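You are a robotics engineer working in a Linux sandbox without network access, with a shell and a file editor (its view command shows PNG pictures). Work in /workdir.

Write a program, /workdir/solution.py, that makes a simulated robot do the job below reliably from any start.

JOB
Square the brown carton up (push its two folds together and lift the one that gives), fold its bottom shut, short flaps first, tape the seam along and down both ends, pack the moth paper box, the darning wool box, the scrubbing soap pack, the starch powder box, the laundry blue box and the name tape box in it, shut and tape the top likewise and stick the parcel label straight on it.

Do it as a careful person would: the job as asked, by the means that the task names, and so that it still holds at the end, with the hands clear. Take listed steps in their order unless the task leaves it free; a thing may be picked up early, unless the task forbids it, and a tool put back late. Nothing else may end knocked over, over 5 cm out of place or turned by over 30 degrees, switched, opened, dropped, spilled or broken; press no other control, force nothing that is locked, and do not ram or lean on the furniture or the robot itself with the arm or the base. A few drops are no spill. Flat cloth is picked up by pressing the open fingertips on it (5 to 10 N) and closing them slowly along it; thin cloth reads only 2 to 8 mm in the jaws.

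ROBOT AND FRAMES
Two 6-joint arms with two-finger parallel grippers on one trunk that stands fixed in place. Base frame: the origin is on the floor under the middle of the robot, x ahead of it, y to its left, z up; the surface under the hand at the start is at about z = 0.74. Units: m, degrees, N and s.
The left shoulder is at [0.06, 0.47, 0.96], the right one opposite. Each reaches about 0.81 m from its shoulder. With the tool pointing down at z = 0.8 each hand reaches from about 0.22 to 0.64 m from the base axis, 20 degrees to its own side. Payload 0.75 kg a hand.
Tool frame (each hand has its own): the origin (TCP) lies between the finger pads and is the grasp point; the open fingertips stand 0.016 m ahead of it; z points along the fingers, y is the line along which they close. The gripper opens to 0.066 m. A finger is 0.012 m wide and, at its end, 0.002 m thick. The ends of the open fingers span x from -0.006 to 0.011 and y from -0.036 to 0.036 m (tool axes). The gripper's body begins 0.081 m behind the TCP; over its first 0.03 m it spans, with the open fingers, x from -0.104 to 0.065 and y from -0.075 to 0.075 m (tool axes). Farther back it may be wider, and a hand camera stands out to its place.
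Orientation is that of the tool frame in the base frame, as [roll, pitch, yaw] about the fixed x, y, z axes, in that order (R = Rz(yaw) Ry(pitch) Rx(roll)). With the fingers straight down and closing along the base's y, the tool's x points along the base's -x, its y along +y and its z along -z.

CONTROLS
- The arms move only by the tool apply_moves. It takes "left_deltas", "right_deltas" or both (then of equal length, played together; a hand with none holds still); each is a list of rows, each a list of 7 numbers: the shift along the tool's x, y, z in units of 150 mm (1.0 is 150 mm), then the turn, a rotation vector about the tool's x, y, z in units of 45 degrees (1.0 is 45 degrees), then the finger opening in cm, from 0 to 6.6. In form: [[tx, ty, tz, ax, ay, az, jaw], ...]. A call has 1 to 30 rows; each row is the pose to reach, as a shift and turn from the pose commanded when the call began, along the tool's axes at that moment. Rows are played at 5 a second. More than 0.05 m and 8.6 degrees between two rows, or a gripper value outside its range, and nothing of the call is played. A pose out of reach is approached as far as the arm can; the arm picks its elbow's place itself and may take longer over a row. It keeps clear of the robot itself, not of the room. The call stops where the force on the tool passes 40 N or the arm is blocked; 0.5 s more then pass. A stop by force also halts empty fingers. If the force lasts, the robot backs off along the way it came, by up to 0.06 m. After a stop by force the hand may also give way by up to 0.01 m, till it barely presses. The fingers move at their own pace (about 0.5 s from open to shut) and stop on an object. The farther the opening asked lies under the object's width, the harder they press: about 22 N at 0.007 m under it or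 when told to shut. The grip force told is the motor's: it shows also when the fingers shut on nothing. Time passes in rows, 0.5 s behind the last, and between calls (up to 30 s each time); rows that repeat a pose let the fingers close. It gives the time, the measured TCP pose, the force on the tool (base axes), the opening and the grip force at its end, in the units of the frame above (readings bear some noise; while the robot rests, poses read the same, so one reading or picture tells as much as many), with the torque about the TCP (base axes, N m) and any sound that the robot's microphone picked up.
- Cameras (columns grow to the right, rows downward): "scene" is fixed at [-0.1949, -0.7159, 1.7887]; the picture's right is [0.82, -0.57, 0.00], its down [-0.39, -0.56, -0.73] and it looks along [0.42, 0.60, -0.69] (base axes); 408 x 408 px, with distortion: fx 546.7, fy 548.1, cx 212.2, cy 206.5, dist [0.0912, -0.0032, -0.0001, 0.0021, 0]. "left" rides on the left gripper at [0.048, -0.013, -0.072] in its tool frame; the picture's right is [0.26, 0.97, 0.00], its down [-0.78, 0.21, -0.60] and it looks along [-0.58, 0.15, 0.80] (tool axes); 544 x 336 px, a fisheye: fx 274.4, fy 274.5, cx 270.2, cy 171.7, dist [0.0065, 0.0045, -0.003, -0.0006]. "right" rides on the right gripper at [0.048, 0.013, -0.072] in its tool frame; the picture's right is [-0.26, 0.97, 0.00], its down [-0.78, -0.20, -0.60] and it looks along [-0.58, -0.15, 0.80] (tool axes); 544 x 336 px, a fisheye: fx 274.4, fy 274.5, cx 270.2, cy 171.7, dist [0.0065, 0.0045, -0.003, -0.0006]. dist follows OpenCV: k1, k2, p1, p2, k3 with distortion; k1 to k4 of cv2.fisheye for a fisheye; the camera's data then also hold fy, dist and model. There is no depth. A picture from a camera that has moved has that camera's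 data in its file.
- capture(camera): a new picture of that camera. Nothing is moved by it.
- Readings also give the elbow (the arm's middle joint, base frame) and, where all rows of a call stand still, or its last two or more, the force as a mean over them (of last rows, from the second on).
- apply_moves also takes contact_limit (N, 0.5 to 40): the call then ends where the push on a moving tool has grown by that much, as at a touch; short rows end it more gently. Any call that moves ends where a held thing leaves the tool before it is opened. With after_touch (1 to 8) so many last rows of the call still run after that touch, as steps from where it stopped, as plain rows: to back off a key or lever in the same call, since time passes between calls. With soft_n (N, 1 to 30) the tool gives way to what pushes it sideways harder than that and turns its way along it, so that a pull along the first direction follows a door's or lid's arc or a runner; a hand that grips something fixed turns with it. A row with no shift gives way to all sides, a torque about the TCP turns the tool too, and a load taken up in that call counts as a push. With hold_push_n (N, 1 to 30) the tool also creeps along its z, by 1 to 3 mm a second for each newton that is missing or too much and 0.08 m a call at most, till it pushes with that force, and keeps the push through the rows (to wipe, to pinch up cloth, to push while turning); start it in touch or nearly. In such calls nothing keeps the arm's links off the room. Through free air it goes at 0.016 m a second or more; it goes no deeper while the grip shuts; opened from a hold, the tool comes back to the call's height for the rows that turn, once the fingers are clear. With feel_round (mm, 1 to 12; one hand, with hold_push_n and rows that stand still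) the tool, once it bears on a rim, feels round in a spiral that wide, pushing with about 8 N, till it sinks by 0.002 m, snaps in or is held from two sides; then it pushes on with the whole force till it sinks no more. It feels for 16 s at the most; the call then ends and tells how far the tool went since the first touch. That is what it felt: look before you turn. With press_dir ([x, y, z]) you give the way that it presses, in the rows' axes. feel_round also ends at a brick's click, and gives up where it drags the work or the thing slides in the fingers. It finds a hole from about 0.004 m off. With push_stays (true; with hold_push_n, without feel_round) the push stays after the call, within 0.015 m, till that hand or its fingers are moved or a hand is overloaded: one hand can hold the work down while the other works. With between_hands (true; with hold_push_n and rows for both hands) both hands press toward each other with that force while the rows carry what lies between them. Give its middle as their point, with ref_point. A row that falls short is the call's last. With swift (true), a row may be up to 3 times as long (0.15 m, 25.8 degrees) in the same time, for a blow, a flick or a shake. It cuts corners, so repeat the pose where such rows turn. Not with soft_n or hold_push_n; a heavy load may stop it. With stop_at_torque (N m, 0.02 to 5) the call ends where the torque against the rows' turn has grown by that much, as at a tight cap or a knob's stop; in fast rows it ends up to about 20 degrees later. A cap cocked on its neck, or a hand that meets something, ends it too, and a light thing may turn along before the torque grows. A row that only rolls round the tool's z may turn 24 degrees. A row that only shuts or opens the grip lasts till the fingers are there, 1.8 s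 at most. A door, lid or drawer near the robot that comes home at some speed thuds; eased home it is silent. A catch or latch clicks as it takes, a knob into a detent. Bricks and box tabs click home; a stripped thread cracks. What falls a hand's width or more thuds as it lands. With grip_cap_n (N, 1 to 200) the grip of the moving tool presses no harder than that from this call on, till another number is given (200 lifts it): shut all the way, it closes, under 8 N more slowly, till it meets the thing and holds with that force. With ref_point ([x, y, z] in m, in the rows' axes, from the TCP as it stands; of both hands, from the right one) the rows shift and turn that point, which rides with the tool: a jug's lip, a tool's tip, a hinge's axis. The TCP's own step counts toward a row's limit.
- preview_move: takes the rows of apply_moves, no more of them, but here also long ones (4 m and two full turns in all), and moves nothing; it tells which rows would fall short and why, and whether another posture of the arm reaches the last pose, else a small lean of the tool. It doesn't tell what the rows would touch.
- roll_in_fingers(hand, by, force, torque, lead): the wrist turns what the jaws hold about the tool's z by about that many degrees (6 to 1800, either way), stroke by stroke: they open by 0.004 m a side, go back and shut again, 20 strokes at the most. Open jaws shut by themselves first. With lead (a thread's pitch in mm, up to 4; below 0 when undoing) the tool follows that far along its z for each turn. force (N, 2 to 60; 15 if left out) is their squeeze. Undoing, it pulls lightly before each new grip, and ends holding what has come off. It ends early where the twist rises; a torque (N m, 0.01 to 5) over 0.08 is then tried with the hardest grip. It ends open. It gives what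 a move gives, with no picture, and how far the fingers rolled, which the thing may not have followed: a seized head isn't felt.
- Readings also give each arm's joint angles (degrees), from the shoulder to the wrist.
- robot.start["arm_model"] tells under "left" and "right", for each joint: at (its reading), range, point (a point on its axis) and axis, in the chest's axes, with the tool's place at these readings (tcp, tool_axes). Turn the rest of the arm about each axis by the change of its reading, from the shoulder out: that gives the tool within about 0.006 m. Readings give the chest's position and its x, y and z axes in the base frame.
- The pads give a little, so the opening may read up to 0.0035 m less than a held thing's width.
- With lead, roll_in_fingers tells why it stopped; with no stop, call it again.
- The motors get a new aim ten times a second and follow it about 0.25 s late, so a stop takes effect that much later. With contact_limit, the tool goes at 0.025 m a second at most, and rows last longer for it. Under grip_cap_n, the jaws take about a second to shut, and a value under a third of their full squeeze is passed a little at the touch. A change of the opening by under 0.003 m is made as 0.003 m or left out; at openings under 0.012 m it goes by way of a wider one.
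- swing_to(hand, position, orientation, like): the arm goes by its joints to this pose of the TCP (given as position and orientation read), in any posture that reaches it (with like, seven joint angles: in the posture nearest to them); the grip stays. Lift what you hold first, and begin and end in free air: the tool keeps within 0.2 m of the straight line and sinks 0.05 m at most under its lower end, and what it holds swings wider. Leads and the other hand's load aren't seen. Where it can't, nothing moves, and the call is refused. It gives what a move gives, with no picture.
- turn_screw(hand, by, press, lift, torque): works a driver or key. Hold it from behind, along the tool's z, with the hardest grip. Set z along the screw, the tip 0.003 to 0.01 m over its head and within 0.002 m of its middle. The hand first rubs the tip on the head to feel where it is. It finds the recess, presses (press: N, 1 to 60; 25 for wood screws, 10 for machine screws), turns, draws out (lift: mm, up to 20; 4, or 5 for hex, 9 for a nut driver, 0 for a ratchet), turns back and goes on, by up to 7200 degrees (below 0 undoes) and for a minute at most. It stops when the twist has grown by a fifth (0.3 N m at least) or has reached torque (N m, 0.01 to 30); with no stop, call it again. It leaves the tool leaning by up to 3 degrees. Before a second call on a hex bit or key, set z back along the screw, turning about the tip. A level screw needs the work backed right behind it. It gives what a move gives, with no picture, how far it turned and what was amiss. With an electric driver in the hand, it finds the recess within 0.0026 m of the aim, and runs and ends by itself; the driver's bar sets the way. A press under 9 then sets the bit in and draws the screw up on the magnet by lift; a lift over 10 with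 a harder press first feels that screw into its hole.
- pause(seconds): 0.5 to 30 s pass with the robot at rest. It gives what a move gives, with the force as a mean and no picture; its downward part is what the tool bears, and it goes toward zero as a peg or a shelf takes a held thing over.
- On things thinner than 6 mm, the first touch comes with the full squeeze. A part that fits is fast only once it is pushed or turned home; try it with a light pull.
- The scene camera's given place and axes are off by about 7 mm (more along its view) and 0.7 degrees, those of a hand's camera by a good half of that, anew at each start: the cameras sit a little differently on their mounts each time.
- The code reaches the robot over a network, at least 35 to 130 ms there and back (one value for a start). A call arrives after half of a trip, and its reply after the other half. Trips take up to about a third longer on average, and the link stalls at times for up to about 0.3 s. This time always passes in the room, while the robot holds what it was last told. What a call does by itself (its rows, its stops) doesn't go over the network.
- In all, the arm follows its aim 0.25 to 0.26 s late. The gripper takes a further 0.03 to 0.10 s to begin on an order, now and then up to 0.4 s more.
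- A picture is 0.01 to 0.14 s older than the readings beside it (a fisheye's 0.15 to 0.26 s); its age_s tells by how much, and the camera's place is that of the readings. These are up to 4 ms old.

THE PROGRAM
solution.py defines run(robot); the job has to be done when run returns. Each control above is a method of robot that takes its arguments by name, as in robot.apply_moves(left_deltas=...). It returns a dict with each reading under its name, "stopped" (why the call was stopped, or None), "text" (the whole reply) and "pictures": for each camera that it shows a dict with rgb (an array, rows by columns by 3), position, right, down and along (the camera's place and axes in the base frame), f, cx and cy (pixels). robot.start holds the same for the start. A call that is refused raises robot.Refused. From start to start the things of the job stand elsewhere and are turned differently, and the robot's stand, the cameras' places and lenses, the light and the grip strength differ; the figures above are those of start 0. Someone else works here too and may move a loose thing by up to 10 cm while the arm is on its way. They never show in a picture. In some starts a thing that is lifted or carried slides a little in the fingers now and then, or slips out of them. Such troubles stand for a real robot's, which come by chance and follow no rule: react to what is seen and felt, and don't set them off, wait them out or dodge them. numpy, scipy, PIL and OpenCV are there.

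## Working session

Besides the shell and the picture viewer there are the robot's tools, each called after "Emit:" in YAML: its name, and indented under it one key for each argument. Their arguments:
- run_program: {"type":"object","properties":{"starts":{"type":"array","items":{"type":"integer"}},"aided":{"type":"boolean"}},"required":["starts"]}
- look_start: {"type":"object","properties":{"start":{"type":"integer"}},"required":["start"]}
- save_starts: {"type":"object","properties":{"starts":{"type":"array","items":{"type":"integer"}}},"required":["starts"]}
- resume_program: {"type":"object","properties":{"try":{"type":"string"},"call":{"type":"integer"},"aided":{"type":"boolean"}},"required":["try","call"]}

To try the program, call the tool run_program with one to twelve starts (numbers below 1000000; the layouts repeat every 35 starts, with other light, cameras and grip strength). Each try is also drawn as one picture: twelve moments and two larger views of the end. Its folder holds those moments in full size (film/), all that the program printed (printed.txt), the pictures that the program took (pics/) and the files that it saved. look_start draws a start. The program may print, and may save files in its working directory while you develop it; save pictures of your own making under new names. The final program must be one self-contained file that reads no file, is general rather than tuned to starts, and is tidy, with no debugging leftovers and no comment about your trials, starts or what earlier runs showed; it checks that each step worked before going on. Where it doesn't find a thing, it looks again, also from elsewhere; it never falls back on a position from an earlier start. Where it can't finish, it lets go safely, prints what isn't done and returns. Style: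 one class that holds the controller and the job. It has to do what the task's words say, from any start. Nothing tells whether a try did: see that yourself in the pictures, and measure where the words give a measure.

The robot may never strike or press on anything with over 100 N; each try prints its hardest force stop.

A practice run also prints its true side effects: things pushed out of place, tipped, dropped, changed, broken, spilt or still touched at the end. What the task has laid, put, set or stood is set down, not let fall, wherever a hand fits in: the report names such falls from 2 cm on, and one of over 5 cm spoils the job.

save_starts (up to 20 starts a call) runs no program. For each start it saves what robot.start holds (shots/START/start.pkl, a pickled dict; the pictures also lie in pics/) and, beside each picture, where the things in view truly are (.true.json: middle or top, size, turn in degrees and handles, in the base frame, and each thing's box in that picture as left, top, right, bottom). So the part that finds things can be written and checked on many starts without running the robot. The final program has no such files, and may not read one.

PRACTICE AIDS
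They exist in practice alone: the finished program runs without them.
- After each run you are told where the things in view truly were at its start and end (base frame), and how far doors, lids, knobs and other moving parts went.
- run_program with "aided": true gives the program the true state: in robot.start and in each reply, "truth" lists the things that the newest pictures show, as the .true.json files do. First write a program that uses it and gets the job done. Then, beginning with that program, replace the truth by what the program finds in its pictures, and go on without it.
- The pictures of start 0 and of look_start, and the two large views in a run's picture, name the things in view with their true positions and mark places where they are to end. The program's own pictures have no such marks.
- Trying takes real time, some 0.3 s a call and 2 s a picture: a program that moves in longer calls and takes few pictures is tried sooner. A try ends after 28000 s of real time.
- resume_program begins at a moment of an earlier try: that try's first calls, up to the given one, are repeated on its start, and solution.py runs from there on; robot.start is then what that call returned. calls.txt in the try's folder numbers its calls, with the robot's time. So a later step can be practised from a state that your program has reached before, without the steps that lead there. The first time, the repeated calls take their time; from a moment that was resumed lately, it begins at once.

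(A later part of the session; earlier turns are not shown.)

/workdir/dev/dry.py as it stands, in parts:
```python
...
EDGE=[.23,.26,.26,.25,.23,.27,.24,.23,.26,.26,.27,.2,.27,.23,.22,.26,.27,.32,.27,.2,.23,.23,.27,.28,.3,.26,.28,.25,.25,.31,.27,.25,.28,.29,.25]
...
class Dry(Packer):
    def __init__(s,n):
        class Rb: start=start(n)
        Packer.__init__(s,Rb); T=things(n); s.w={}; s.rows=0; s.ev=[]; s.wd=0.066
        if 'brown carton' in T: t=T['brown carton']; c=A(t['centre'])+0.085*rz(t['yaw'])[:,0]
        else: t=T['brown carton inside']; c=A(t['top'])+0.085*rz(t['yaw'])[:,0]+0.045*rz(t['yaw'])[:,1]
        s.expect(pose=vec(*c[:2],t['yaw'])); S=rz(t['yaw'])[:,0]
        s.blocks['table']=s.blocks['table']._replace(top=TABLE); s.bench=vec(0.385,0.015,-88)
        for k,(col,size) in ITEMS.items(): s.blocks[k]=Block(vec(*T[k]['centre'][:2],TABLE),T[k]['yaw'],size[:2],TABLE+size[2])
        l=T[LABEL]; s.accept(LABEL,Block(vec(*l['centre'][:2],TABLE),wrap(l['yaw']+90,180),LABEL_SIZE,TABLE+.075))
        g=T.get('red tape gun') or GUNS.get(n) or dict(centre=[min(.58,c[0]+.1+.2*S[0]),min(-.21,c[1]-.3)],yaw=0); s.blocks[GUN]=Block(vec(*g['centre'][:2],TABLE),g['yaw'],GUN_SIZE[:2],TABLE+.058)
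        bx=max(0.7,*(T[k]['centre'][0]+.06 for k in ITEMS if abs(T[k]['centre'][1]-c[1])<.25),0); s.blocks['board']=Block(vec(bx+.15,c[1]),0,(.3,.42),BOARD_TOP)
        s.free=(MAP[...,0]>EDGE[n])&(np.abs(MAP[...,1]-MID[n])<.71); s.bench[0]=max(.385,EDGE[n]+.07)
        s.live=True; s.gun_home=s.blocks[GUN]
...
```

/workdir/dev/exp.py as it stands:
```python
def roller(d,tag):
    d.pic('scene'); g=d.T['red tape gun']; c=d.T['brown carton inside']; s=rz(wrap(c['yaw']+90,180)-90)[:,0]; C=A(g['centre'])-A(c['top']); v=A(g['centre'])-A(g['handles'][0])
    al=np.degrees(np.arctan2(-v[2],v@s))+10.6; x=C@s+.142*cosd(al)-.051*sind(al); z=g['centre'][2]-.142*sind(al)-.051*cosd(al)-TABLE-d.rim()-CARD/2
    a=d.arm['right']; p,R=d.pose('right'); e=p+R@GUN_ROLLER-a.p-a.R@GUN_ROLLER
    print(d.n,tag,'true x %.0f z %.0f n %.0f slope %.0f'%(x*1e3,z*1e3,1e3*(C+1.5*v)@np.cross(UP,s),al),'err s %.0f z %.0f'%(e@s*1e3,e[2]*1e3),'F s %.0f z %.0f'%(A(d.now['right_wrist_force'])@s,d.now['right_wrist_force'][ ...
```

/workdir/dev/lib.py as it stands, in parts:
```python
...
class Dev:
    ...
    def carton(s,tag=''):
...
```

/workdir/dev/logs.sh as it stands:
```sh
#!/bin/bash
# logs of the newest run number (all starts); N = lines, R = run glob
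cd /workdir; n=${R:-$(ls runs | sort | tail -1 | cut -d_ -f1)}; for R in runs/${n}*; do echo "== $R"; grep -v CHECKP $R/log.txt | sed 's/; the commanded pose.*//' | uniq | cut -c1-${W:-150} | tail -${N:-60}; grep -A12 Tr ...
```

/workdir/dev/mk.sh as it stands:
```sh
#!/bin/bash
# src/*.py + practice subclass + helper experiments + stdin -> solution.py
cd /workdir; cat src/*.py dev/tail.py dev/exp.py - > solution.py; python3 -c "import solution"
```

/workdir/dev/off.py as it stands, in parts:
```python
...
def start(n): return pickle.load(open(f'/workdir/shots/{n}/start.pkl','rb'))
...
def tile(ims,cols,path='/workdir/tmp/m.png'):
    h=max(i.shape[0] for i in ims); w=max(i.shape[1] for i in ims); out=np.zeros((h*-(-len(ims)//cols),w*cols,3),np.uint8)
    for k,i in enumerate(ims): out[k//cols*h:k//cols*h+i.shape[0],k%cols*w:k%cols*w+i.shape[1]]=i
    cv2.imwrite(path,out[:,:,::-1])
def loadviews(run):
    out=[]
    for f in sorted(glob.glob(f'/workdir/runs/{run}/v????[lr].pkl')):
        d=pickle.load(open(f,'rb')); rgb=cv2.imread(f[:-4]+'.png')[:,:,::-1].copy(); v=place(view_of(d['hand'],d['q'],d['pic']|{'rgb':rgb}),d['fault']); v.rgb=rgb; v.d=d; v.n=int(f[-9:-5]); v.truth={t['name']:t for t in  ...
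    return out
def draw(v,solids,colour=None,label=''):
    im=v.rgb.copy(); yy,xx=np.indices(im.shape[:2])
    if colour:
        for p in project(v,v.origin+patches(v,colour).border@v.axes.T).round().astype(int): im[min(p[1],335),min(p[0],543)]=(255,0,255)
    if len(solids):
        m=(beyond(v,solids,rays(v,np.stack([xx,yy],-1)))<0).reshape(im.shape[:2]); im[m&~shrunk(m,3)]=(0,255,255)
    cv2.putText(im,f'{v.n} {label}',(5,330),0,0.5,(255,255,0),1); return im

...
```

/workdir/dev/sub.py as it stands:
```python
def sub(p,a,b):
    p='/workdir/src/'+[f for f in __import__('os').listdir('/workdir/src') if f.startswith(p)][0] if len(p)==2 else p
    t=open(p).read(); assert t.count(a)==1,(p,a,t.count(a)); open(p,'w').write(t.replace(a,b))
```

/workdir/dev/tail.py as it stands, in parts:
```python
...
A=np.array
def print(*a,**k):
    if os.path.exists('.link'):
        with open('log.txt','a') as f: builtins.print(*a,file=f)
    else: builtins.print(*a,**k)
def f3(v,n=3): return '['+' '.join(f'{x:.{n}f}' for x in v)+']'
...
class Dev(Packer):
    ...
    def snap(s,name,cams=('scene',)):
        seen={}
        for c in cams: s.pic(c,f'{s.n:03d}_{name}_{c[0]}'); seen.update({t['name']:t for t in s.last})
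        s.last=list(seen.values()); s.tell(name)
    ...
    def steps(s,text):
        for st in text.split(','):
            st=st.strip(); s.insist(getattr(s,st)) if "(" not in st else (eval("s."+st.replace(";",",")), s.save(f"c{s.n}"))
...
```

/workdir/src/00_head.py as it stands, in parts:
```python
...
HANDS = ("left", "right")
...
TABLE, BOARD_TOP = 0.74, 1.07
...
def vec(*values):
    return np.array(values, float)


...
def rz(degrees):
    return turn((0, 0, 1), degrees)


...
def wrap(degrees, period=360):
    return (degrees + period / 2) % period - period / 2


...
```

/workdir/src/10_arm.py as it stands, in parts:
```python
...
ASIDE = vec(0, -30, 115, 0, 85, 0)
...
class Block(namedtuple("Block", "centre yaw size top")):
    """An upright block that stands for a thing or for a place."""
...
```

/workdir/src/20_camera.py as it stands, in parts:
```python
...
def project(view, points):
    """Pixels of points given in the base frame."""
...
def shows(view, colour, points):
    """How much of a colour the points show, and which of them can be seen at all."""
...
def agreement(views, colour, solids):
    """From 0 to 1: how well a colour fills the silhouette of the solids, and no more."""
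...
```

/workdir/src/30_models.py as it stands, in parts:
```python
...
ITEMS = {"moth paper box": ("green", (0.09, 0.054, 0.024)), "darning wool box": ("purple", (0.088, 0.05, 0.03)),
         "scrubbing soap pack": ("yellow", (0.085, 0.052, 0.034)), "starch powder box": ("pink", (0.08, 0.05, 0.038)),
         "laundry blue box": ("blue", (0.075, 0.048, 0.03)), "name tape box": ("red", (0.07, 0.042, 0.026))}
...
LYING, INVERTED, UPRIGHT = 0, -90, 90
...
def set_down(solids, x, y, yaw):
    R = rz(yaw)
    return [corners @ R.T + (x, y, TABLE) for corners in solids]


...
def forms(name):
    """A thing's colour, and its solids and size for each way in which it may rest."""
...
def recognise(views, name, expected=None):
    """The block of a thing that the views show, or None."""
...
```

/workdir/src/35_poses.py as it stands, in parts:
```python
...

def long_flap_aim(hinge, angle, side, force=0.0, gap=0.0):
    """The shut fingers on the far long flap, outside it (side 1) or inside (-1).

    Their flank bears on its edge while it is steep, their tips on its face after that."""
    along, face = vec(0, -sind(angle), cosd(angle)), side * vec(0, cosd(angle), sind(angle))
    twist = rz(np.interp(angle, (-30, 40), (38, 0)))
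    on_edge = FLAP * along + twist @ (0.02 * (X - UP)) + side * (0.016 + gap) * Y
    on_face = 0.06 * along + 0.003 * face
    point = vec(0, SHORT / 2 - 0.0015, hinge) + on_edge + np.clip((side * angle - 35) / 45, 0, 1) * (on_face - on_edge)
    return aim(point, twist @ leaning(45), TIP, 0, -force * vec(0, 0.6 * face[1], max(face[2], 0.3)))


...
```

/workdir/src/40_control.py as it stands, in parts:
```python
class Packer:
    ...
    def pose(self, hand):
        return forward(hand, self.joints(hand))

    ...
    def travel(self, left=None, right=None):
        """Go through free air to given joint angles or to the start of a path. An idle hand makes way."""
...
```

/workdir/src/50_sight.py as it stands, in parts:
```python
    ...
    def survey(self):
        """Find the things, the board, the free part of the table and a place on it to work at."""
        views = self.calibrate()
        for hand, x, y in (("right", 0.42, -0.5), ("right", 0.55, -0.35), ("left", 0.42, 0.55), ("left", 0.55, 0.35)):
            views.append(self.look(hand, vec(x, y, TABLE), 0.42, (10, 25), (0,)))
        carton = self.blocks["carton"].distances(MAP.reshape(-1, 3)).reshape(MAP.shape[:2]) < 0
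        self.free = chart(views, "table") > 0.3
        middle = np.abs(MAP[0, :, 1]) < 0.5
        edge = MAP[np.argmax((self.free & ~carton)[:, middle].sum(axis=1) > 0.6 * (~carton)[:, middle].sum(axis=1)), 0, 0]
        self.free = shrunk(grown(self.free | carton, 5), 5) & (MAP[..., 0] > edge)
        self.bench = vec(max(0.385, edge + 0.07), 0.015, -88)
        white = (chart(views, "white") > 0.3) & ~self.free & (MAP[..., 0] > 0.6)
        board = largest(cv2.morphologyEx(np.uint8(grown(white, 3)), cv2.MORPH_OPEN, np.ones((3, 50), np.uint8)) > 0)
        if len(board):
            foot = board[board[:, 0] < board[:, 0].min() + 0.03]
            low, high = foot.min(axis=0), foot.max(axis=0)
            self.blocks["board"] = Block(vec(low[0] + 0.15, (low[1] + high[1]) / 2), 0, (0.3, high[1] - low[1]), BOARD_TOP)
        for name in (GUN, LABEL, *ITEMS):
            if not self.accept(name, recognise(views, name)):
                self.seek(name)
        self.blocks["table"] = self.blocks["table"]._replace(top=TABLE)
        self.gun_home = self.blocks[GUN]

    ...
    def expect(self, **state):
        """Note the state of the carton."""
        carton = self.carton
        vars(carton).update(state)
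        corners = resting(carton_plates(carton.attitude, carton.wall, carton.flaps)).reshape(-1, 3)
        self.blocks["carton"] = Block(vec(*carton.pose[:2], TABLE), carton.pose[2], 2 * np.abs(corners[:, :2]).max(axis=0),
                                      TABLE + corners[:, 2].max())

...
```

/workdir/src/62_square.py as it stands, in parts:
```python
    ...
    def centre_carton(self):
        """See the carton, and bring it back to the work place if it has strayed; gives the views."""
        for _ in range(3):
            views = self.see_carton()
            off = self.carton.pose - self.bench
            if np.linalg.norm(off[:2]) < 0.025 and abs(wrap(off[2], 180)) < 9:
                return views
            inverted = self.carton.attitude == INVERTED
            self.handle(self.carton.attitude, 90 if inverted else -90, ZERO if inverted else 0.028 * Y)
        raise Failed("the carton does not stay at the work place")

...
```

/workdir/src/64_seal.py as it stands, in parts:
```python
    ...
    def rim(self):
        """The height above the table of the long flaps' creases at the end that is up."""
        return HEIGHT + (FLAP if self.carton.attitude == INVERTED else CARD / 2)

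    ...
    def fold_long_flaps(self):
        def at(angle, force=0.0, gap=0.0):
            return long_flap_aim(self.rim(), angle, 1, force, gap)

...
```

Emit:
resume_program:
  try: "075_start5"
  call: 163
  aided: true

```text
start 5: the program ran to its end; ended at 437 s after 20 calls; force stops 0; side effects: none; picture: runs/077_start5/film.png
truly, at the start (base frame, m): brown carton middle [0.403, 0.074, 0.742], turned -79.0 degrees; moth paper box middle [0.477, 0.498, 0.752], turned 127.0 degrees; brown carton inside top [0.359, 0.066, 0.828], turned -79.0 degrees; darning wool box middle [0.687, 0.393, 0.755], turned 31.0 degrees; scrubbing soap pack middle [0.443, 0.347, 0.757], turned 75.0 degrees; starch powder box middle [0.604, 0.106, 0.759], turned -163.0 degrees; laundry blue box middle [0.366, 0.48, 0.755], turned -98.0 degrees; name tape box middle [0.585, 0.244, 0.753], turned 147.0 degrees; parcel label middle [0.446, -0.499, 0.815], turned -71.0 degrees; brown carton front bottom flap middle [0.311, 0.057, 0.742], turned to 0.0 degrees (shut 90.0, open 0.0); brown carton left bottom flap middle [0.308, 0.092, 0.749], turned to 0.0 degrees (shut 90.0, open 0.0); brown carton back bottom flap middle [0.342, -0.11, 0.752], turned to 0.0 degrees (shut 90.0, open 0.0); brown carton left wall middle [0.396, 0.109, 0.749], turned to 2.0 degrees (shut 90.0, open 0.0); brown carton back wall middle [0.434, -0.093, 0.752], turned to 178.0 degrees (shut 90.0, open 0.0); brown carton left top flap middle [0.485, 0.125, 0.749], turned to 0.0 degrees (shut 90.0, open 0.0); brown carton front top flap middle [0.495, 0.092, 0.742], turned to 0.0 degrees (shut 90.0, open 0.0)
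truly, at the end (base frame, m): brown carton middle [0.287, -0.001, 0.876], turned -79.0 degrees; moth paper box middle [0.477, 0.498, 0.752], turned 127.0 degrees; brown carton inside top [0.372, 0.016, 0.921], turned -79.0 degrees; darning wool box middle [0.326, 0.336, 0.755], turned 93.0 degrees; scrubbing soap pack middle [0.443, 0.347, 0.757], turned 75.0 degrees; starch powder box middle [0.594, 0.423, 0.759], turned -155.0 degrees; laundry blue box middle [0.366, 0.48, 0.755], turned -98.0 degrees; name tape box middle [0.585, 0.244, 0.753], turned 147.0 degrees; parcel label middle [0.446, -0.499, 0.815], turned -71.0 degrees; brown carton front bottom flap middle [0.286, -0.001, 0.97], turned to -1.5 degrees (shut 90.0, open 0.0); brown carton left bottom flap middle [0.35, 0.126, 0.966], turned to 7.1 degrees (shut 90.0, open 0.0); brown carton back bottom flap middle [0.459, 0.024, 0.97], turned to 0.2 degrees (shut 90.0, open 0.0); brown carton right bottom flap middle [0.396, -0.107, 0.966], turned to 0.7 degrees (shut 90.0, open 0.0); brown carton left wall middle [0.349, 0.131, 0.876], turned to 87.1 degrees (shut 90.0, open 0.0); brown carton back wall middle [0.459, 0.024, 0.876], turned to 92.9 degrees (shut 90.0, open 0.0); brown carton right wall middle [0.397, -0.108, 0.876], turned to 87.1 degrees (shut 90.0, open 0.0)
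truly, parts that move: brown carton front bottom flap turns from 90 (shut) to 0 (open) degrees: 0 at the start, -4.3 to 0.2 on the way, -1.5 at the end; brown carton left bottom flap turns from 90 (shut) to 0 (open) degrees: 0 at the start, 0 to 22.3 on the way, 7.1 at the end; brown carton back bottom flap turns from 90 (shut) to 0 (open) degrees: 0 at the start, -6.6 to 0.3 on the way, 0.2 at the end; brown carton left wall turns from 90 (shut) to 0 (open) degrees: 2 at the start, 2 to 135 on the way, 87.1 at the end; brown carton back wall turns from 90 (shut) to 0 (open) degrees: 178 at the start, 45 to 178 on the way, 92.9 at the end; brown carton left top flap turns from 90 (shut) to 0 (open) degrees: 0 at the start, 0 to 0 on the way, 0 at the end; brown carton front top flap turns from 90 (shut) to 0 (open) degrees: 0 at the start, 0 to 1.7 on the way, 1.7 at the end; brown carton right bottom flap turns from 90 (shut) to 0 (open) degrees: -0 at the start, -0 to 0.7 on the way, 0.7 at the end
```

```bash
cd /workdir; dev/logs.sh
```

```text
== runs/077_start5
--- fold_flaps call 163 t=390
  carton 169 [0.391 0.015] -87 wall 89 [-1 1 0 0] views 2
   T  C[0.301 0.015 0.876] yaw-87.0 tilt90 in[0.387 0.020 0.921] y-87 lewa=89 riwa=89
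  >> 175 stopped in row 12 (right hand): the arm was blocked (hand on the other arm)
Trying again: a flap does not give.
  carton 183 [0.374 0.008] -79 wall 87 [1 2 1 7] views 2
   T  C[0.287 -0.001 0.876] yaw-79.0 tilt90 bawa=93 in[0.372 0.016 0.921] y-79 lebo=7 lewa=87 riwa=87
CRASH ;",",")), s.save(f"c{s.n}"))
  File "solution.py", line 1927, in insist
    print(f"--- {step.__name__} call {s.n} t={s.now['time']:.0f}"); r=Packer.insist(s,step,*a,**dict(k,tries=s.TRIES))
  File "solution.py", line 1101, in insist
    return step(*arguments)
  File "solution.py", line 1653, in fold_flaps
    self.flare()
  File "solution.py", line 1541, in flare
    self.fold([raised(at(start, gap=0.015), 0.06), at(start, gap=0.015),
               *(at(angle, 6 * (angle > start)) for angle in np.linspace(start, 56, 7))],
              [*map(at, range(45, 9, -7)), raised(at(10), 0.06)], 1)
  File "solution.py", line 1527, in fold
    self.travel(*self.both(way_there))
  File "solution.py", line 1933, in travel
    return Packer.travel(s,*a,**k)
  File "solution.py", line 896, in travel
    raise Failed(f"the {hand} hand does not reach")
<run_path>.Failed: the left hand does not reach
```

```bash
cd /workdir; sed -i 's/twist = rz(np.interp(angle, (-30, 40), (38, 0)))/twist = rz(np.interp(angle, (-30, 0), (38, 0)) * (side > 0))/' src/35_poses.py; cat > tmp/t.py <<'E'
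__name__='x'
exec(open('/workdir/dev/dry.py').read())
import sys
for att in (INVERTED,UPRIGHT):
  for x,y,yaw in [(.385,.015,-88),(.405,.015,-88),(.40,0,-96),(.40,0,-80),(.37,.03,-80),(.37,.03,-96),(.385,-.01,-88),(.385,.04,-88)]:
    d=Dry(5); d.travel(ASIDE,ASIDE); d.w={}
    for k in ITEMS: d.blocks.pop(k)
    f=np.zeros((2,4)); f[0]=90*(att==UPRIGHT)
    d.expect(pose=vec(x,y,yaw),attitude=att,wall=90,flaps=f); d.bench=vec(x,y,yaw)
    try:
        for st in sys.argv[1].split(','): eval('d.'+st+'()')
    except Failed as e: d.ev.append('FAILED '+str(e))
    print(att,x,y,yaw,*d.ev,*[f'{k}={v}' for k,v in d.w.items()])
E
python3 tmp/t.py fold_flaps
```

```text
-90 0.385 0.015 -88 fold_long_flaps/fold:l-other=-2 fold_long_flaps/fold:r-other=-2
-90 0.405 0.015 -88 fold_long_flaps/fold:l-other=-2 fold_long_flaps/fold:r-other=-2
-90 0.4 0 -96 FAILED the left hand does not reach
-90 0.4 0 -80 fold_long_flaps/fold:l-other=-2 fold_long_flaps/fold:r-other=-2
-90 0.37 0.03 -80 fold_long_flaps/fold:l-other=-2 fold_long_flaps/fold:r-other=-2
-90 0.37 0.03 -96 fold_long_flaps/fold:l-other=-2 fold_long_flaps/fold:r-other=-2
-90 0.385 -0.01 -88 fold_long_flaps/fold:l-other=-2 fold_long_flaps/fold:r-other=-2
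-90 0.385 0.04 -88 fold_long_flaps/fold:l-other=-2 fold_long_flaps/fold:r-other=-2
90 0.385 0.015 -88 fold_long_flaps/fold:l-other=-2 fold_long_flaps/fold:r-other=-2
90 0.405 0.015 -88 fold_long_flaps/fold:l-other=-2 fold_long_flaps/fold:r-other=-2
90 0.4 0 -96 flare/fold:lreach=-600 fold_long_flaps/fold:l-other=-2 fold_long_flaps/fold:r-other=-2
90 0.4 0 -80 fold_long_flaps/fold:l-other=-2 fold_long_flaps/fold:r-other=-2
90 0.37 0.03 -80 fold_long_flaps/fold:l-other=-2 fold_long_flaps/fold:r-other=-2
90 0.37 0.03 -96 fold_long_flaps/fold:l-other=-2 fold_long_flaps/fold:r-other=-2
90 0.385 -0.01 -88 fold_long_flaps/fold:l-other=-2 fold_long_flaps/fold:r-other=-2
90 0.385 0.04 -88 fold_long_flaps/fold:l-other=-2 fold_long_flaps/fold:r-other=-2
```

```bash
cd /workdir; sed -i 's/for x,y,yaw in .*/for x,y,yaw in [(.38,.015,-85),(.40,0,-92),(.40,0,-77),(.365,.03,-77),(.365,.03,-93),(.365,0,-77),(.365,0,-93),(.40,.03,-77)]:/' tmp/t.py; python3 tmp/t.py fold_flaps,tape_half | sed 's/fold_long_flaps.fold:.-other=-2//g'
```

```text
-90 0.38 0.015 -85 tapR  
-90 0.4 0 -92 tapR flare/fold:lreach=-602  
-90 0.4 0 -77 tapR travel/follow:llim6=1 fold_long_flaps/fold:llim6=0  
-90 0.365 0.03 -77 tapR travel/follow:llim6=2 fold_long_flaps/fold:llim6=0  
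-90 0.365 0.03 -93 tapR  
-90 0.365 0 -77 tapR travel/follow:llim6=-2 fold_long_flaps/fold:llim6=-5  
-90 0.365 0 -93 tapR  
-90 0.4 0.03 -77 tapR  
90 0.38 0.015 -85 tapR  
90 0.4 0 -92 tapR  
90 0.4 0 -77 tapR fold_long_flaps/fold:llim6=2  
90 0.365 0.03 -77 tapR  
90 0.365 0.03 -93 tapR  
90 0.365 0 -77 tapR travel/follow:llim6=-1 fold_long_flaps/fold:llim6=-4  
90 0.365 0 -93 tapR  
90 0.4 0.03 -77 tapR  
```

```bash
cd /workdir; cat > tmp/e.py <<'E'
exec(open('dev/sub.py').read())
sub('35','def long_flap_aim(hinge, angle, side, force=0.0, gap=0.0):','def long_flap_aim(hinge, angle, side, force=0.0, gap=0.0, skew=0.0):')
sub('35','twist = rz(np.interp(angle, (-30, 0), (38, 0)) * (side > 0))','twist = rz(np.interp(angle, (-30, 0), (skew, 0)))')
sub('35','their tips on its face after that."""','their tips on its face after that. Where it leans\n    outward, the hand is skewed to reach round it."""')
sub('64','return long_flap_aim(self.rim(), angle, 1, force, gap)','return long_flap_aim(self.rim(), angle, 1, force, gap, -52 - self.carton.pose[2])')
sub('64','np.linalg.norm(off[:2]) < 0.025 and abs(wrap(off[2], 180)) < 9','np.linalg.norm(off[:2]) < 0.025 and off[0] < 0.018 and abs(wrap(off[2], 180)) < 8')
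sub('50','max(0.385, edge + 0.07), 0.015, -88)','max(0.38, edge + 0.07), 0.015, -86)')
sub('dev/dry.py','vec(0.385,0.015,-88)','vec(0.38,0.015,-86)'); sub('dev/dry.py','max(.385,EDGE','max(.38,EDGE')
E
python3 tmp/e.py; sed -i 's/(.40,0,-92)/(.40,0,-94)/' tmp/t.py; python3 tmp/t.py fold_flaps | sed 's/fold_long_flaps.fold:.-other=-2//g'
dev/mk.sh <<'E'
def trial(robot):
    d=Dev(robot,'075_start5/c163'); d.LIMIT=400; d.bench=vec(.38,.015,-86)
    d.steps("fold_flaps,tape,set_upright,spread_flaps")
E
```

```text
-90 0.38 0.015 -85  
-90 0.4 0 -94 flare/fold:lreach=-608  
-90 0.4 0 -77  
-90 0.365 0.03 -77  
-90 0.365 0.03 -93  
-90 0.365 0 -77  
-90 0.365 0 -93  
-90 0.4 0.03 -77  
90 0.38 0.015 -85  
90 0.4 0 -94  
90 0.4 0 -77  
90 0.365 0.03 -77  
90 0.365 0.03 -93  
90 0.365 0 -77  
90 0.365 0 -93  
90 0.4 0.03 -77  Traceback (most recent call last):
  File "/workdir/tmp/e.py", line 6, in <module>
    sub('64','np.linalg.norm(off[:2]) < 0.025 and abs(wrap(off[2], 180)) < 9','np.linalg.norm(off[:2]) < 0.025 and off[0] < 0.018 and abs(wrap(off[2], 180)) < 8')
    ~~~^^^^^^^^^^^^^^^^^^^^^^^^^^^^^^^^^^^^^^^^^^^^^^^^^^^^^^^^^^^^^^^^^^^^^^^^^^^^^^^^^^^^^^^^^^^^^^^^^^^^^^^^^^^^^^^^^^^^^^^^^^^^^^^^^^^^^^^^^^^^^^^^^^^^^^^^^^^
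  File "<string>", line 3, in sub
AssertionError: ('/workdir/src/64_seal.py', 'np.linalg.norm(off[:2]) < 0.025 and abs(wrap(off[2], 180)) < 9', 0)
```

Emit:
resume_program:
  try: "075_start5"
  call: 163
  aided: true

```text
start 5: the program ran to its end; ended at 964 s after 226 calls; force stops 0; side effects: none; picture: runs/078_start5/film.png
truly, at the start (base frame, m): brown carton middle [0.403, 0.074, 0.742], turned -79.0 degrees; moth paper box middle [0.477, 0.498, 0.752], turned 127.0 degrees; brown carton inside top [0.359, 0.066, 0.828], turned -79.0 degrees; darning wool box middle [0.687, 0.393, 0.755], turned 31.0 degrees; scrubbing soap pack middle [0.443, 0.347, 0.757], turned 75.0 degrees; starch powder box middle [0.604, 0.106, 0.759], turned -163.0 degrees; laundry blue box middle [0.366, 0.48, 0.755], turned -98.0 degrees; name tape box middle [0.585, 0.244, 0.753], turned 147.0 degrees; parcel label middle [0.446, -0.499, 0.815], turned -71.0 degrees; brown carton front bottom flap middle [0.311, 0.057, 0.742], turned to 0.0 degrees (shut 90.0, open 0.0); brown carton left bottom flap middle [0.308, 0.092, 0.749], turned to 0.0 degrees (shut 90.0, open 0.0); brown carton back bottom flap middle [0.342, -0.11, 0.752], turned to 0.0 degrees (shut 90.0, open 0.0); brown carton left wall middle [0.396, 0.109, 0.749], turned to 2.0 degrees (shut 90.0, open 0.0); brown carton back wall middle [0.434, -0.093, 0.752], turned to 178.0 degrees (shut 90.0, open 0.0); brown carton left top flap middle [0.485, 0.125, 0.749], turned to 0.0 degrees (shut 90.0, open 0.0); brown carton front top flap middle [0.495, 0.092, 0.742], turned to 0.0 degrees (shut 90.0, open 0.0)
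truly, at the end (base frame, m): brown carton middle [0.289, 0.015, 0.792], turned 93.0 degrees; moth paper box middle [0.477, 0.498, 0.752], turned 127.0 degrees; brown carton inside top [0.375, 0.02, 0.748], turned 93.0 degrees; darning wool box middle [0.326, 0.336, 0.755], turned 93.0 degrees; scrubbing soap pack middle [0.443, 0.347, 0.757], turned 75.0 degrees; starch powder box middle [0.594, 0.423, 0.759], turned -155.0 degrees; laundry blue box middle [0.366, 0.48, 0.755], turned -98.0 degrees; name tape box middle [0.585, 0.244, 0.753], turned 147.0 degrees; parcel label middle [0.446, -0.499, 0.815], turned -71.0 degrees; brown carton left top flap middle [0.383, -0.101, 0.882], turned to 0.0 degrees (shut 90.0, open 0.0); brown carton front top flap middle [0.271, 0.014, 0.882], turned to -24.3 degrees (shut 90.0, open 0.0); brown carton right top flap middle [0.368, 0.142, 0.882], turned to 0.0 degrees (shut 90.0, open 0.0); brown carton left wall middle [0.383, -0.101, 0.792], turned to 89.4 degrees (shut 90.0, open 0.0); brown carton back top flap middle [0.481, 0.028, 0.882], turned to -26.6 degrees (shut 90.0, open 0.0); brown carton right wall middle [0.368, 0.142, 0.792], turned to 89.4 degrees (shut 90.0, open 0.0); brown carton left bottom flap middle [0.38, -0.058, 0.746], turned to 90.0 degrees (shut 90.0, open 0.0)
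truly, parts that move: brown carton front bottom flap turns from 90 (shut) to 0 (open) degrees: 0 at the start, -57.1 to 90.3 on the way, 90.2 at the end; brown carton left bottom flap turns from 90 (shut) to 0 (open) degrees: 0 at the start, 0 to 149.2 on the way, 90 at the end; brown carton back bottom flap turns from 90 (shut) to 0 (open) degrees: 0 at the start, -54.5 to 90.3 on the way, 90.2 at the end; brown carton left wall turns from 90 (shut) to 0 (open) degrees: 2 at the start, 2 to 103 on the way, 89.4 at the end; brown carton back wall turns from 90 (shut) to 0 (open) degrees: 178 at the start, 77 to 178 on the way, 90.6 at the end; brown carton left top flap turns from 90 (shut) to 0 (open) degrees: 0 at the start, 0 to 0 on the way, 0 at the end; brown carton front top flap turns from 90 (shut) to 0 (open) degrees: 0 at the start, -49.6 to 1.1 on the way, -24.3 at the end; brown carton right bottom flap turns from 90 (shut) to 0 (open) degrees: 0 at the start, 0 to 150.7 on the way, 90 at the end
```

```bash
cd /workdir; dev/logs.sh
```

```text
== runs/078_start5
--- fold_flaps call 163 t=390
  carton 169 [0.391 0.015] -87 wall 89 [-1 1 1 0] views 2
   T  C[0.301 0.015 0.876] yaw-87.0 tilt90 in[0.387 0.020 0.921] y-87 lewa=89 riwa=89
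  carton 182 [0.395 0.018] -96 wall 96 [-28 1 -26 2] views 2
   T  C[0.306 0.022 0.876] yaw-96.0 tilt90 babo=-27 bawa=84 frbo=-28 in[0.392 0.013 0.921] y-96 lewa=96 riwa=96
  carton 196 [0.380 0.016] -86 wall 90 [-29 2 -23 2] views 2
   T  C[0.291 0.013 0.876] yaw-86.0 tilt90 babo=-27 bawa=90 frbo=-28 in[0.377 0.019 0.921] y-86 lewa=90 riwa=90
  carton 208 [0.377 0.017] -85 wall 89 [-28 85 -27 85] views 2
   T  C[0.290 0.014 0.876] yaw-86.0 tilt90 babo=-27 bawa=90 frbo=-28 in[0.377 0.021 0.921] y-86 lebo=88 lewa=90 ribo=89 riwa=90
  carton 221 [0.363 0.020] -75 wall 88 [53 85 53 85] views 2
   T  C[0.276 0.004 0.876] yaw-75.0 tilt90 babo=53 frbo=53 in[0.360 0.027 0.921] y-75 lebo=89 lewa=88 ribo=89 riwa=88
  carton 237 [0.379 0.016] -86 wall 89 [53 85 53 85] views 2
   T  C[0.291 0.013 0.876] yaw-85.0 tilt90 babo=53 bawa=91 frbo=53 in[0.378 0.020 0.921] y-85 lebo=88 lewa=89 ribo=89 riwa=89
--- tape call 237 t=603
--- tape_half call 237 t=603
  carton 241 [0.380 0.017] -86 wall 89 [53 85 54 85] views 2
   T  C[0.291 0.013 0.876] yaw-85.0 tilt90 babo=53 bawa=91 frbo=53 in[0.378 0.020 0.921] y-85 lebo=88 lewa=89 ribo=89 riwa=89
  see 244 tape gun ok [0.547 -0.630] 16 err [-5 -4] -0 
  >> 261 heard: rip
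  >> 263 heard: rip, rip, rip, rip
  >> 264 heard: rip
  >> 265 heard: snap
  carton 278 [0.375 0.022] -85 wall 89 [90 85 90 85] views 2
   T  C[0.288 0.019 0.876] yaw-86.0 tilt90 babo=90 bawa=90 frbo=90 in[0.375 0.026 0.921] y-86 lebo=90 lewa=90 ribo=90 riwa=90
  taped 280 True
--- tape_half call 294 t=730
  carton 298 [0.356 0.020] -85 wall 89 [90 85 90 85] views 2
   T  C[0.441 0.031 0.876] yaw95.0 tilt90 babo=90 bawa=90 frbo=90 in[0.354 0.023 0.921] y95 lebo=90 lewa=90 ribo=90 riwa=90
  see 301 tape gun ok [0.552 -0.629] 17 err [-6 -4] -0 
  >> 318 heard: rip
  >> 319 heard: rip, rip, rip, rip
  >> 320 heard: rip
  >> 321 heard: snap
  carton 334 [0.358 0.020] -82 wall 89 [90 85 90 85] views 2
   T  C[0.444 0.034 0.876] yaw98.0 tilt90 babo=90 bawa=90 frbo=90 in[0.358 0.022 0.921] y98 lebo=90 lewa=90 ribo=90 riwa=90
  taped 336 True
--- set_upright call 336 t=821
  carton 340 [0.358 0.020] -82 wall 89 [90 90 90 90] views 2
   T  C[0.444 0.034 0.876] yaw98.0 tilt90 babo=90 bawa=90 frbo=90 in[0.358 0.022 0.921] y98 lebo=90 lewa=90 ribo=90 riwa=90
  carton 360 [0.380 0.017] -85 wall 90 [90 90 90 90] views 2
   T  C[0.378 0.019 0.915] yaw95.0 tilt180 frbo=90 in[0.333 0.015 0.829] y95 lebo=90 lewa=90 ribo=90 riwa=90
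--- spread_flaps call 372 t=920
  carton 376 [0.377 0.015] -86 wall 89 [1 1 0 1] views 2
   T  C[0.287 0.012 0.792] yaw94.0 tilt90 in[0.374 0.018 0.748] y94 lewa=90 ribo=90 riwa=90
  carton 389 [0.377 0.018] -86 wall 90 [-27 0 -24 1] views 2
   T  C[0.289 0.015 0.792] yaw93.0 tilt90 bato=-27 frto=-24 in[0.375 0.020 0.748] y93 lebo=90 lewa=89 riwa=89
```

```bash
cd /workdir; cat > tmp/e.py <<'E'
exec(open('dev/sub.py').read())
sub('62','np.linalg.norm(off[:2]) < 0.025 and abs(wrap(off[2], 180)) < 9','np.linalg.norm(off[:2]) < 0.025 and off[0] < 0.018 and abs(wrap(off[2], 180)) < 8')
sub('50','max(0.385, edge + 0.07), 0.015, -88)','max(0.38, edge + 0.07), 0.015, -86)')
sub('dev/dry.py','vec(0.385,0.015,-88)','vec(0.38,0.015,-86)'); sub('dev/dry.py','max(.385,EDGE','max(.38,EDGE')
E
python3 tmp/e.py
dev/mk.sh <<'E'
def trial(robot):
    d=Dev(robot,'078_start5/c389'); d.LIMIT=600
    d.steps("pack")
    d.snap('packed',('scene','left','right'))
E
```

```text
(no output)
```

Emit:
resume_program:
  try: "078_start5"
  call: 389
  aided: true

```text
start 5: the program ran to its end; ended at 1210 s after 112 calls; force stops 0; side effects: none; picture: runs/079_start5/film.png
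truly, at the start (base frame, m): brown carton middle [0.403, 0.074, 0.742], turned -79.0 degrees; moth paper box middle [0.477, 0.498, 0.752], turned 127.0 degrees; brown carton inside top [0.359, 0.066, 0.828], turned -79.0 degrees; darning wool box middle [0.687, 0.393, 0.755], turned 31.0 degrees; scrubbing soap pack middle [0.443, 0.347, 0.757], turned 75.0 degrees; starch powder box middle [0.604, 0.106, 0.759], turned -163.0 degrees; laundry blue box middle [0.366, 0.48, 0.755], turned -98.0 degrees; name tape box middle [0.585, 0.244, 0.753], turned 147.0 degrees; parcel label middle [0.446, -0.499, 0.815], turned -71.0 degrees; brown carton front bottom flap middle [0.311, 0.057, 0.742], turned to 0.0 degrees (shut 90.0, open 0.0); brown carton left bottom flap middle [0.308, 0.092, 0.749], turned to 0.0 degrees (shut 90.0, open 0.0); brown carton back bottom flap middle [0.342, -0.11, 0.752], turned to 0.0 degrees (shut 90.0, open 0.0); brown carton left wall middle [0.396, 0.109, 0.749], turned to 2.0 degrees (shut 90.0, open 0.0); brown carton back wall middle [0.434, -0.093, 0.752], turned to 178.0 degrees (shut 90.0, open 0.0); brown carton left top flap middle [0.485, 0.125, 0.749], turned to 0.0 degrees (shut 90.0, open 0.0); brown carton front top flap middle [0.495, 0.092, 0.742], turned to 0.0 degrees (shut 90.0, open 0.0)
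truly, at the end (base frame, m): brown carton middle [0.289, 0.015, 0.792], turned 93.0 degrees; moth paper box middle [0.333, -0.028, 0.759], turned -87.0 degrees; brown carton inside top [0.375, 0.02, 0.748], turned 93.0 degrees; darning wool box middle [0.328, 0.065, 0.762], turned -82.0 degrees; scrubbing soap pack middle [0.421, -0.027, 0.764], turned -84.0 degrees; starch powder box middle [0.413, 0.075, 0.766], turned 89.0 degrees; laundry blue box middle [0.429, 0.529, 0.755], turned -100.0 degrees; name tape box middle [0.585, 0.244, 0.753], turned 147.0 degrees; parcel label middle [0.446, -0.499, 0.815], turned -71.0 degrees; brown carton right top flap middle [0.368, 0.142, 0.882], turned to 0.0 degrees (shut 90.0, open 0.0); brown carton right wall middle [0.368, 0.142, 0.792], turned to 89.4 degrees (shut 90.0, open 0.0); label feeder middle [0.47, -0.49, 0.777], turned -71.0 degrees; brown carton right bottom flap middle [0.371, 0.099, 0.746], turned to 90.0 degrees (shut 90.0, open 0.0); brown carton left top flap middle [0.383, -0.101, 0.882], turned to 0.0 degrees (shut 90.0, open 0.0); brown carton back wall middle [0.462, 0.027, 0.792], turned to 90.6 degrees (shut 90.0, open 0.0); brown carton back top flap middle [0.481, 0.028, 0.882], turned to -26.6 degrees (shut 90.0, open 0.0)
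truly, parts that move: brown carton front bottom flap turns from 90 (shut) to 0 (open) degrees: 0 at the start, -57.1 to 90.3 on the way, 90.2 at the end; brown carton left bottom flap turns from 90 (shut) to 0 (open) degrees: 0 at the start, 0 to 149.2 on the way, 89.9 at the end; brown carton back bottom flap turns from 90 (shut) to 0 (open) degrees: 0 at the start, -54.5 to 90.3 on the way, 90.2 at the end; brown carton left wall turns from 90 (shut) to 0 (open) degrees: 2 at the start, 2 to 103 on the way, 89.4 at the end; brown carton back wall turns from 90 (shut) to 0 (open) degrees: 178 at the start, 77 to 178 on the way, 90.6 at the end; brown carton left top flap turns from 90 (shut) to 0 (open) degrees: 0 at the start, 0 to 0 on the way, 0 at the end; brown carton front top flap turns from 90 (shut) to 0 (open) degrees: 0 at the start, -49.6 to 1.1 on the way, -24.3 at the end; brown carton right bottom flap turns from 90 (shut) to 0 (open) degrees: 0 at the start, 0 to 150.7 on the way, 90 at the end
```

```bash
cd /workdir; dev/logs.sh | grep -v '^   T'
```

```text
== runs/079_start5
--- pack call 389 t=964
  carton 393 [0.376 0.018] -86 wall 90 [-26 1 -24 1] views 2
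  put_in moth paper box 393
  see 396 moth pap ok [0.478 0.497] -53 err [1 -1] -0 
  carton 413 [0.377 0.017] -86 wall 90 [-26 0 -25 1] views 2
  contains moth pap True ('[0.333 -0.028 0.759]', -87.0, 0)
  put_in darning wool box 413
  see 417 darning  NONE
  see 419 darning  NONE
  see 421 darning  ok [0.328 0.331] -269 err [2 -5] -2 
  carton 440 [0.377 0.018] -86 wall 90 [-27 -0 -25 -0] views 2
  contains darning  True ('[0.328 0.065 0.762]', -82.0, 0)
  put_in scrubbing soap pack 440
  see 443 scrubbin ok [0.446 0.345] 75 err [3 -2] 0 
  carton 462 [0.376 0.017] -86 wall 90 [-27 0 -24 0] views 2
  contains scrubbin True ('[0.421 -0.027 0.764]', -84.0, 0)
  put_in starch powder box 462
  see 465 starch p ok [0.601 0.420] 25 err [7 -3] 0 
  carton 483 [0.375 0.018] -86 wall 90 [-28 0 -24 0] views 2
  contains starch p True ('[0.413 0.075 0.766]', 89.0, 0)
  put_in laundry blue box 483
  see 486 laundry  ok [0.370 0.479] 82 err [4 -1] -0 
Trying again: the laundry blue box was not gripped.
  carton 498 [0.376 0.018] -86 wall 90 [-26 1 -25 0] views 2
  contains laundry  False ('[0.429 0.529 0.755]', -100.0, 0)
  put_in laundry blue box 498
  see 501 laundry  ok [0.432 0.528] 80 err [3 -1] -0 
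CRASH lse (eval("s."+st.replace(";",",")), s.save(f"c{s.n}"))
  File "solution.py", line 1928, in insist
    print(f"--- {step.__name__} call {s.n} t={s.now['time']:.0f}"); r=Packer.insist(s,step,*a,**dict(k,tries=s.TRIES))
  File "solution.py", line 1102, in insist
    return step(*arguments)
  File "solution.py", line 1702, in pack
    self.put_in(name)
  File "solution.py", line 1937, in put_in
    print('  put_in',name,s.n); Packer.put_in(s,name); s.save(f"c{s.n}")
  File "solution.py", line 1674, in put_in
    self.take_item(name, hand, grip)
  File "solution.py", line 1159, in take_item
    self.take(name, hand, grip, self.blocks[name].size[1], 10)
  File "solution.py", line 1133, in take
    _, above, there = way_in(grip, self.confirm(name, hand).pose)
  File "solution.py", line 1127, in confirm
    raise Failed(f"the {name} has moved")
<run_path>.Failed: the laundry blue box has moved
```

```bash
cd /workdir; python3 - <<'E'
exec(open('dev/off.py').read())
V=[v for v in loadviews('079_start5') if v.n in (417,419,421,483)]
sol=set_down(forms('darning wool box')[1][0][0],.328,.331,91)
tile([draw(v,sol,'purple','%.2f'%agreement([v],'purple',sol)) for v in V],2)
E
```

```text
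(no output)
```

View /workdir/tmp/m.png

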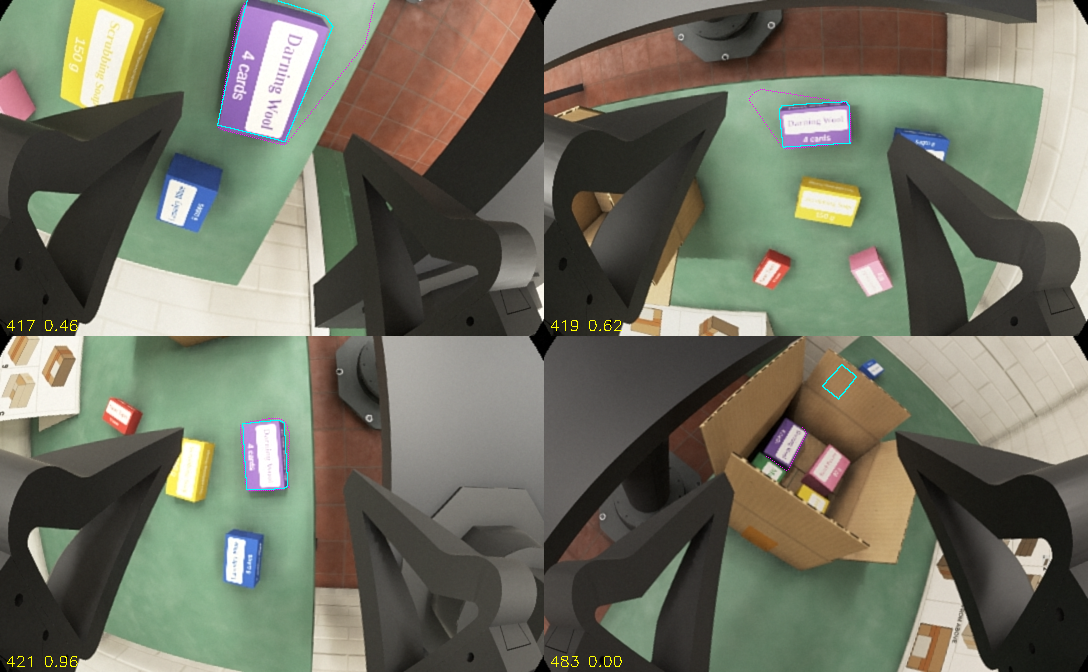

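```bash
cd /workdir; python3 - <<'E'
exec(open('dev/off.py').read())
V=[v for v in loadviews('079_start5') if v.n in (417,419)]
for v,pts in zip(V,([(345,40),(335,80),(300,60),(310,50),(250,200)],[(220,105),(230,115),(270,115),(300,260)])):
    hsv=cv2.cvtColor(cv2.GaussianBlur(v.rgb.astype(np.float32)/255,(3,3),.7),cv2.COLOR_RGB2HSV)
    for x,y in pts: print(v.n,x,y,hsv[y,x].round(2))
# whites over all starts: label panels' hue/sat
for n in range(0,40,3):
    s=start(n); o=[]
    for h in HANDS:
        hsv=cv2.cvtColor(cv2.GaussianBlur(s['pictures'][h]['rgb'].astype(np.float32)/255,(3,3),.7),cv2.COLOR_RGB2HSV); H,S,Vv=cv2.split(hsv)
        w=(S<.16)&(Vv>.8); g=(H>80)&(H<180)&(S>.09)&(Vv>.2)
        o.append('white s%.2f h%.0f greenish%.2f | table s%.2f v%.2f v99 %.2f'%(np.median(S[w]) if w.any() else 0,np.median(H[w]) if w.any() else 0,g[w].mean() if w.any() else 0,np.median(S[g]),np.median(Vv[g]),np.percentile(Vv[g],99)))
    print(n,*o)
E
ls tmp/*.py
```

```text
417 345 40 [123.78   0.16   0.75]
417 335 80 [125.75   0.18   0.7 ]
417 300 60 [6.912e+01 2.000e-02 1.000e+00]
417 310 50 [3.382e+02 1.000e-02 1.000e+00]
417 250 200 [124.8    0.2    0.65]
419 220 105 [126.77   0.17   0.71]
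419 230 115 [122.74   0.17   0.67]
419 270 115 [4.371e+01 2.000e-02 9.600e-01]
419 300 260 [119.44   0.18   0.58]
0 white s0.03 h95 greenish0.01 | table s0.26 v0.51 v99 0.64 white s0.00 h60 greenish0.01 | table s0.22 v0.73 v99 0.83
3 white s0.13 h43 greenish0.00 | table s0.23 v0.53 v99 0.65 white s0.09 h31 greenish0.15 | table s0.22 v0.73 v99 0.84
6 white s0.08 h34 greenish0.01 | table s0.22 v0.45 v99 0.62 white s0.04 h119 greenish0.40 | table s0.17 v0.75 v99 0.89
9 white s0.10 h55 greenish0.01 | table s0.26 v0.55 v99 0.67 white s0.09 h38 greenish0.01 | table s0.23 v0.64 v99 0.80
12 white s0.08 h42 greenish0.01 | table s0.20 v0.54 v99 0.69 white s0.08 h40 greenish0.41 | table s0.18 v0.72 v99 0.87
15 white s0.09 h12 greenish0.00 | table s0.24 v0.45 v99 0.55 white s0.00 h0 greenish0.00 | table s0.19 v0.48 v99 0.57
18 white s0.07 h63 greenish0.01 | table s0.23 v0.52 v99 0.65 white s0.03 h166 greenish0.00 | table s0.22 v0.71 v99 0.80
21 white s0.10 h44 greenish0.00 | table s0.21 v0.53 v99 0.68 white s0.01 h166 greenish0.00 | table s0.20 v0.52 v99 0.66
24 white s0.04 h62 greenish0.00 | table s0.23 v0.64 v99 0.82 white s0.00 h139 greenish0.16 | table s0.20 v0.87 v99 0.98
27 white s0.06 h46 greenish0.00 | table s0.20 v0.61 v99 0.76 white s0.13 h28 greenish0.00 | table s0.21 v0.58 v99 0.69
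30 white s0.11 h33 greenish0.01 | table s0.19 v0.55 v99 0.70 white s0.10 h114 greenish0.52 | table s0.15 v0.80 v99 0.93
33 white s0.07 h48 greenish0.00 | table s0.22 v0.57 v99 0.73 white s0.01 h206 greenish0.02 | table s0.20 v0.69 v99 0.80
36 white s0.08 h36 greenish0.01 | table s0.19 v0.53 v99 0.64 white s0.07 h57 greenish0.27 | table s0.19 v0.74 v99 0.84
39 white s0.04 h49 greenish0.00 | table s0.22 v0.50 v99 0.65 white s0.03 h33 greenish0.00 | table s0.21 v0.59 v99 0.73
tmp/a.py
tmp/ba.py
tmp/cal.py
tmp/cal2.py
tmp/col.py
tmp/cv.py
tmp/e.py
tmp/f.py
tmp/guns.py
tmp/it.py
tmp/k.py
tmp/r36.py
tmp/sc.py
tmp/t.py
tmp/z.py
```

```bash
cd /workdir; cat > dev/items.py <<'E'
"""recognise every near item in every saved view; list the misses"""
exec(open('/workdir/dev/off.py').read())
miss=[];n=0;E=[]
for run in sys.argv[1:]:
    for v in loadviews(run):
        if not v.d['fault'].any(): continue
        for name in ITEMS:
            t=v.truth.get(name)
            if not t or t['centre'][2]>.7595 or t.get('tilt',0)>3 or (abs(t['centre'][1])<.15 and t['centre'][0]<.5): continue
            col,opts=forms(name); sol=set_down(opts[0][0],*t['centre'][:2],t['yaw']); px=project(v,sol[0])
            if np.linalg.norm(A(t['centre'])-v.origin)>.5 or shows(v,col,sol[0])[1].mean()<.7: continue
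            n+=1; b=recognise([v],name,Block(vec(*t['centre'][:2],TABLE)+(.008,-.008,0),t['yaw']+4,opts[0][1][:2],0))
            e=None if b is None else (b.centre[:2]-t['centre'][:2]-(.003,-.003))*1000
            if e is None or np.linalg.norm(e)>9 or abs(wrap(b.yaw-t['yaw'],180))>5: miss.append(draw(v,sol,col,f'{run[:3]} {name[:5]} {agreement([v],col,sol):.2f} '+('' if e is None else f3(e,0))))
            else: E.append(e)
print(n,'cases',len(miss),'misses, rms',np.std(E,axis=0).round(1))
if miss: tile([cv2.resize(m,None,fx=.7,fy=.7,interpolation=cv2.INTER_AREA) for m in miss[:12]],3)
E
python3 dev/items.py 067_start5 067_start22 079_start5 063_start5
sed -i 's/np.uint8(white | (s < 0.3) \& (v > 0.7) \& ~green)/np.uint8((white | (s < 0.3) \& (v > 0.7)) \& ~green)/' src/20_camera.py; python3 dev/items.py 067_start5 067_start22 079_start5 063_start5
```

```text
70 cases 6 misses, rms [3.3 1.9]
70 cases 2 misses, rms [3.2 1.8]
```

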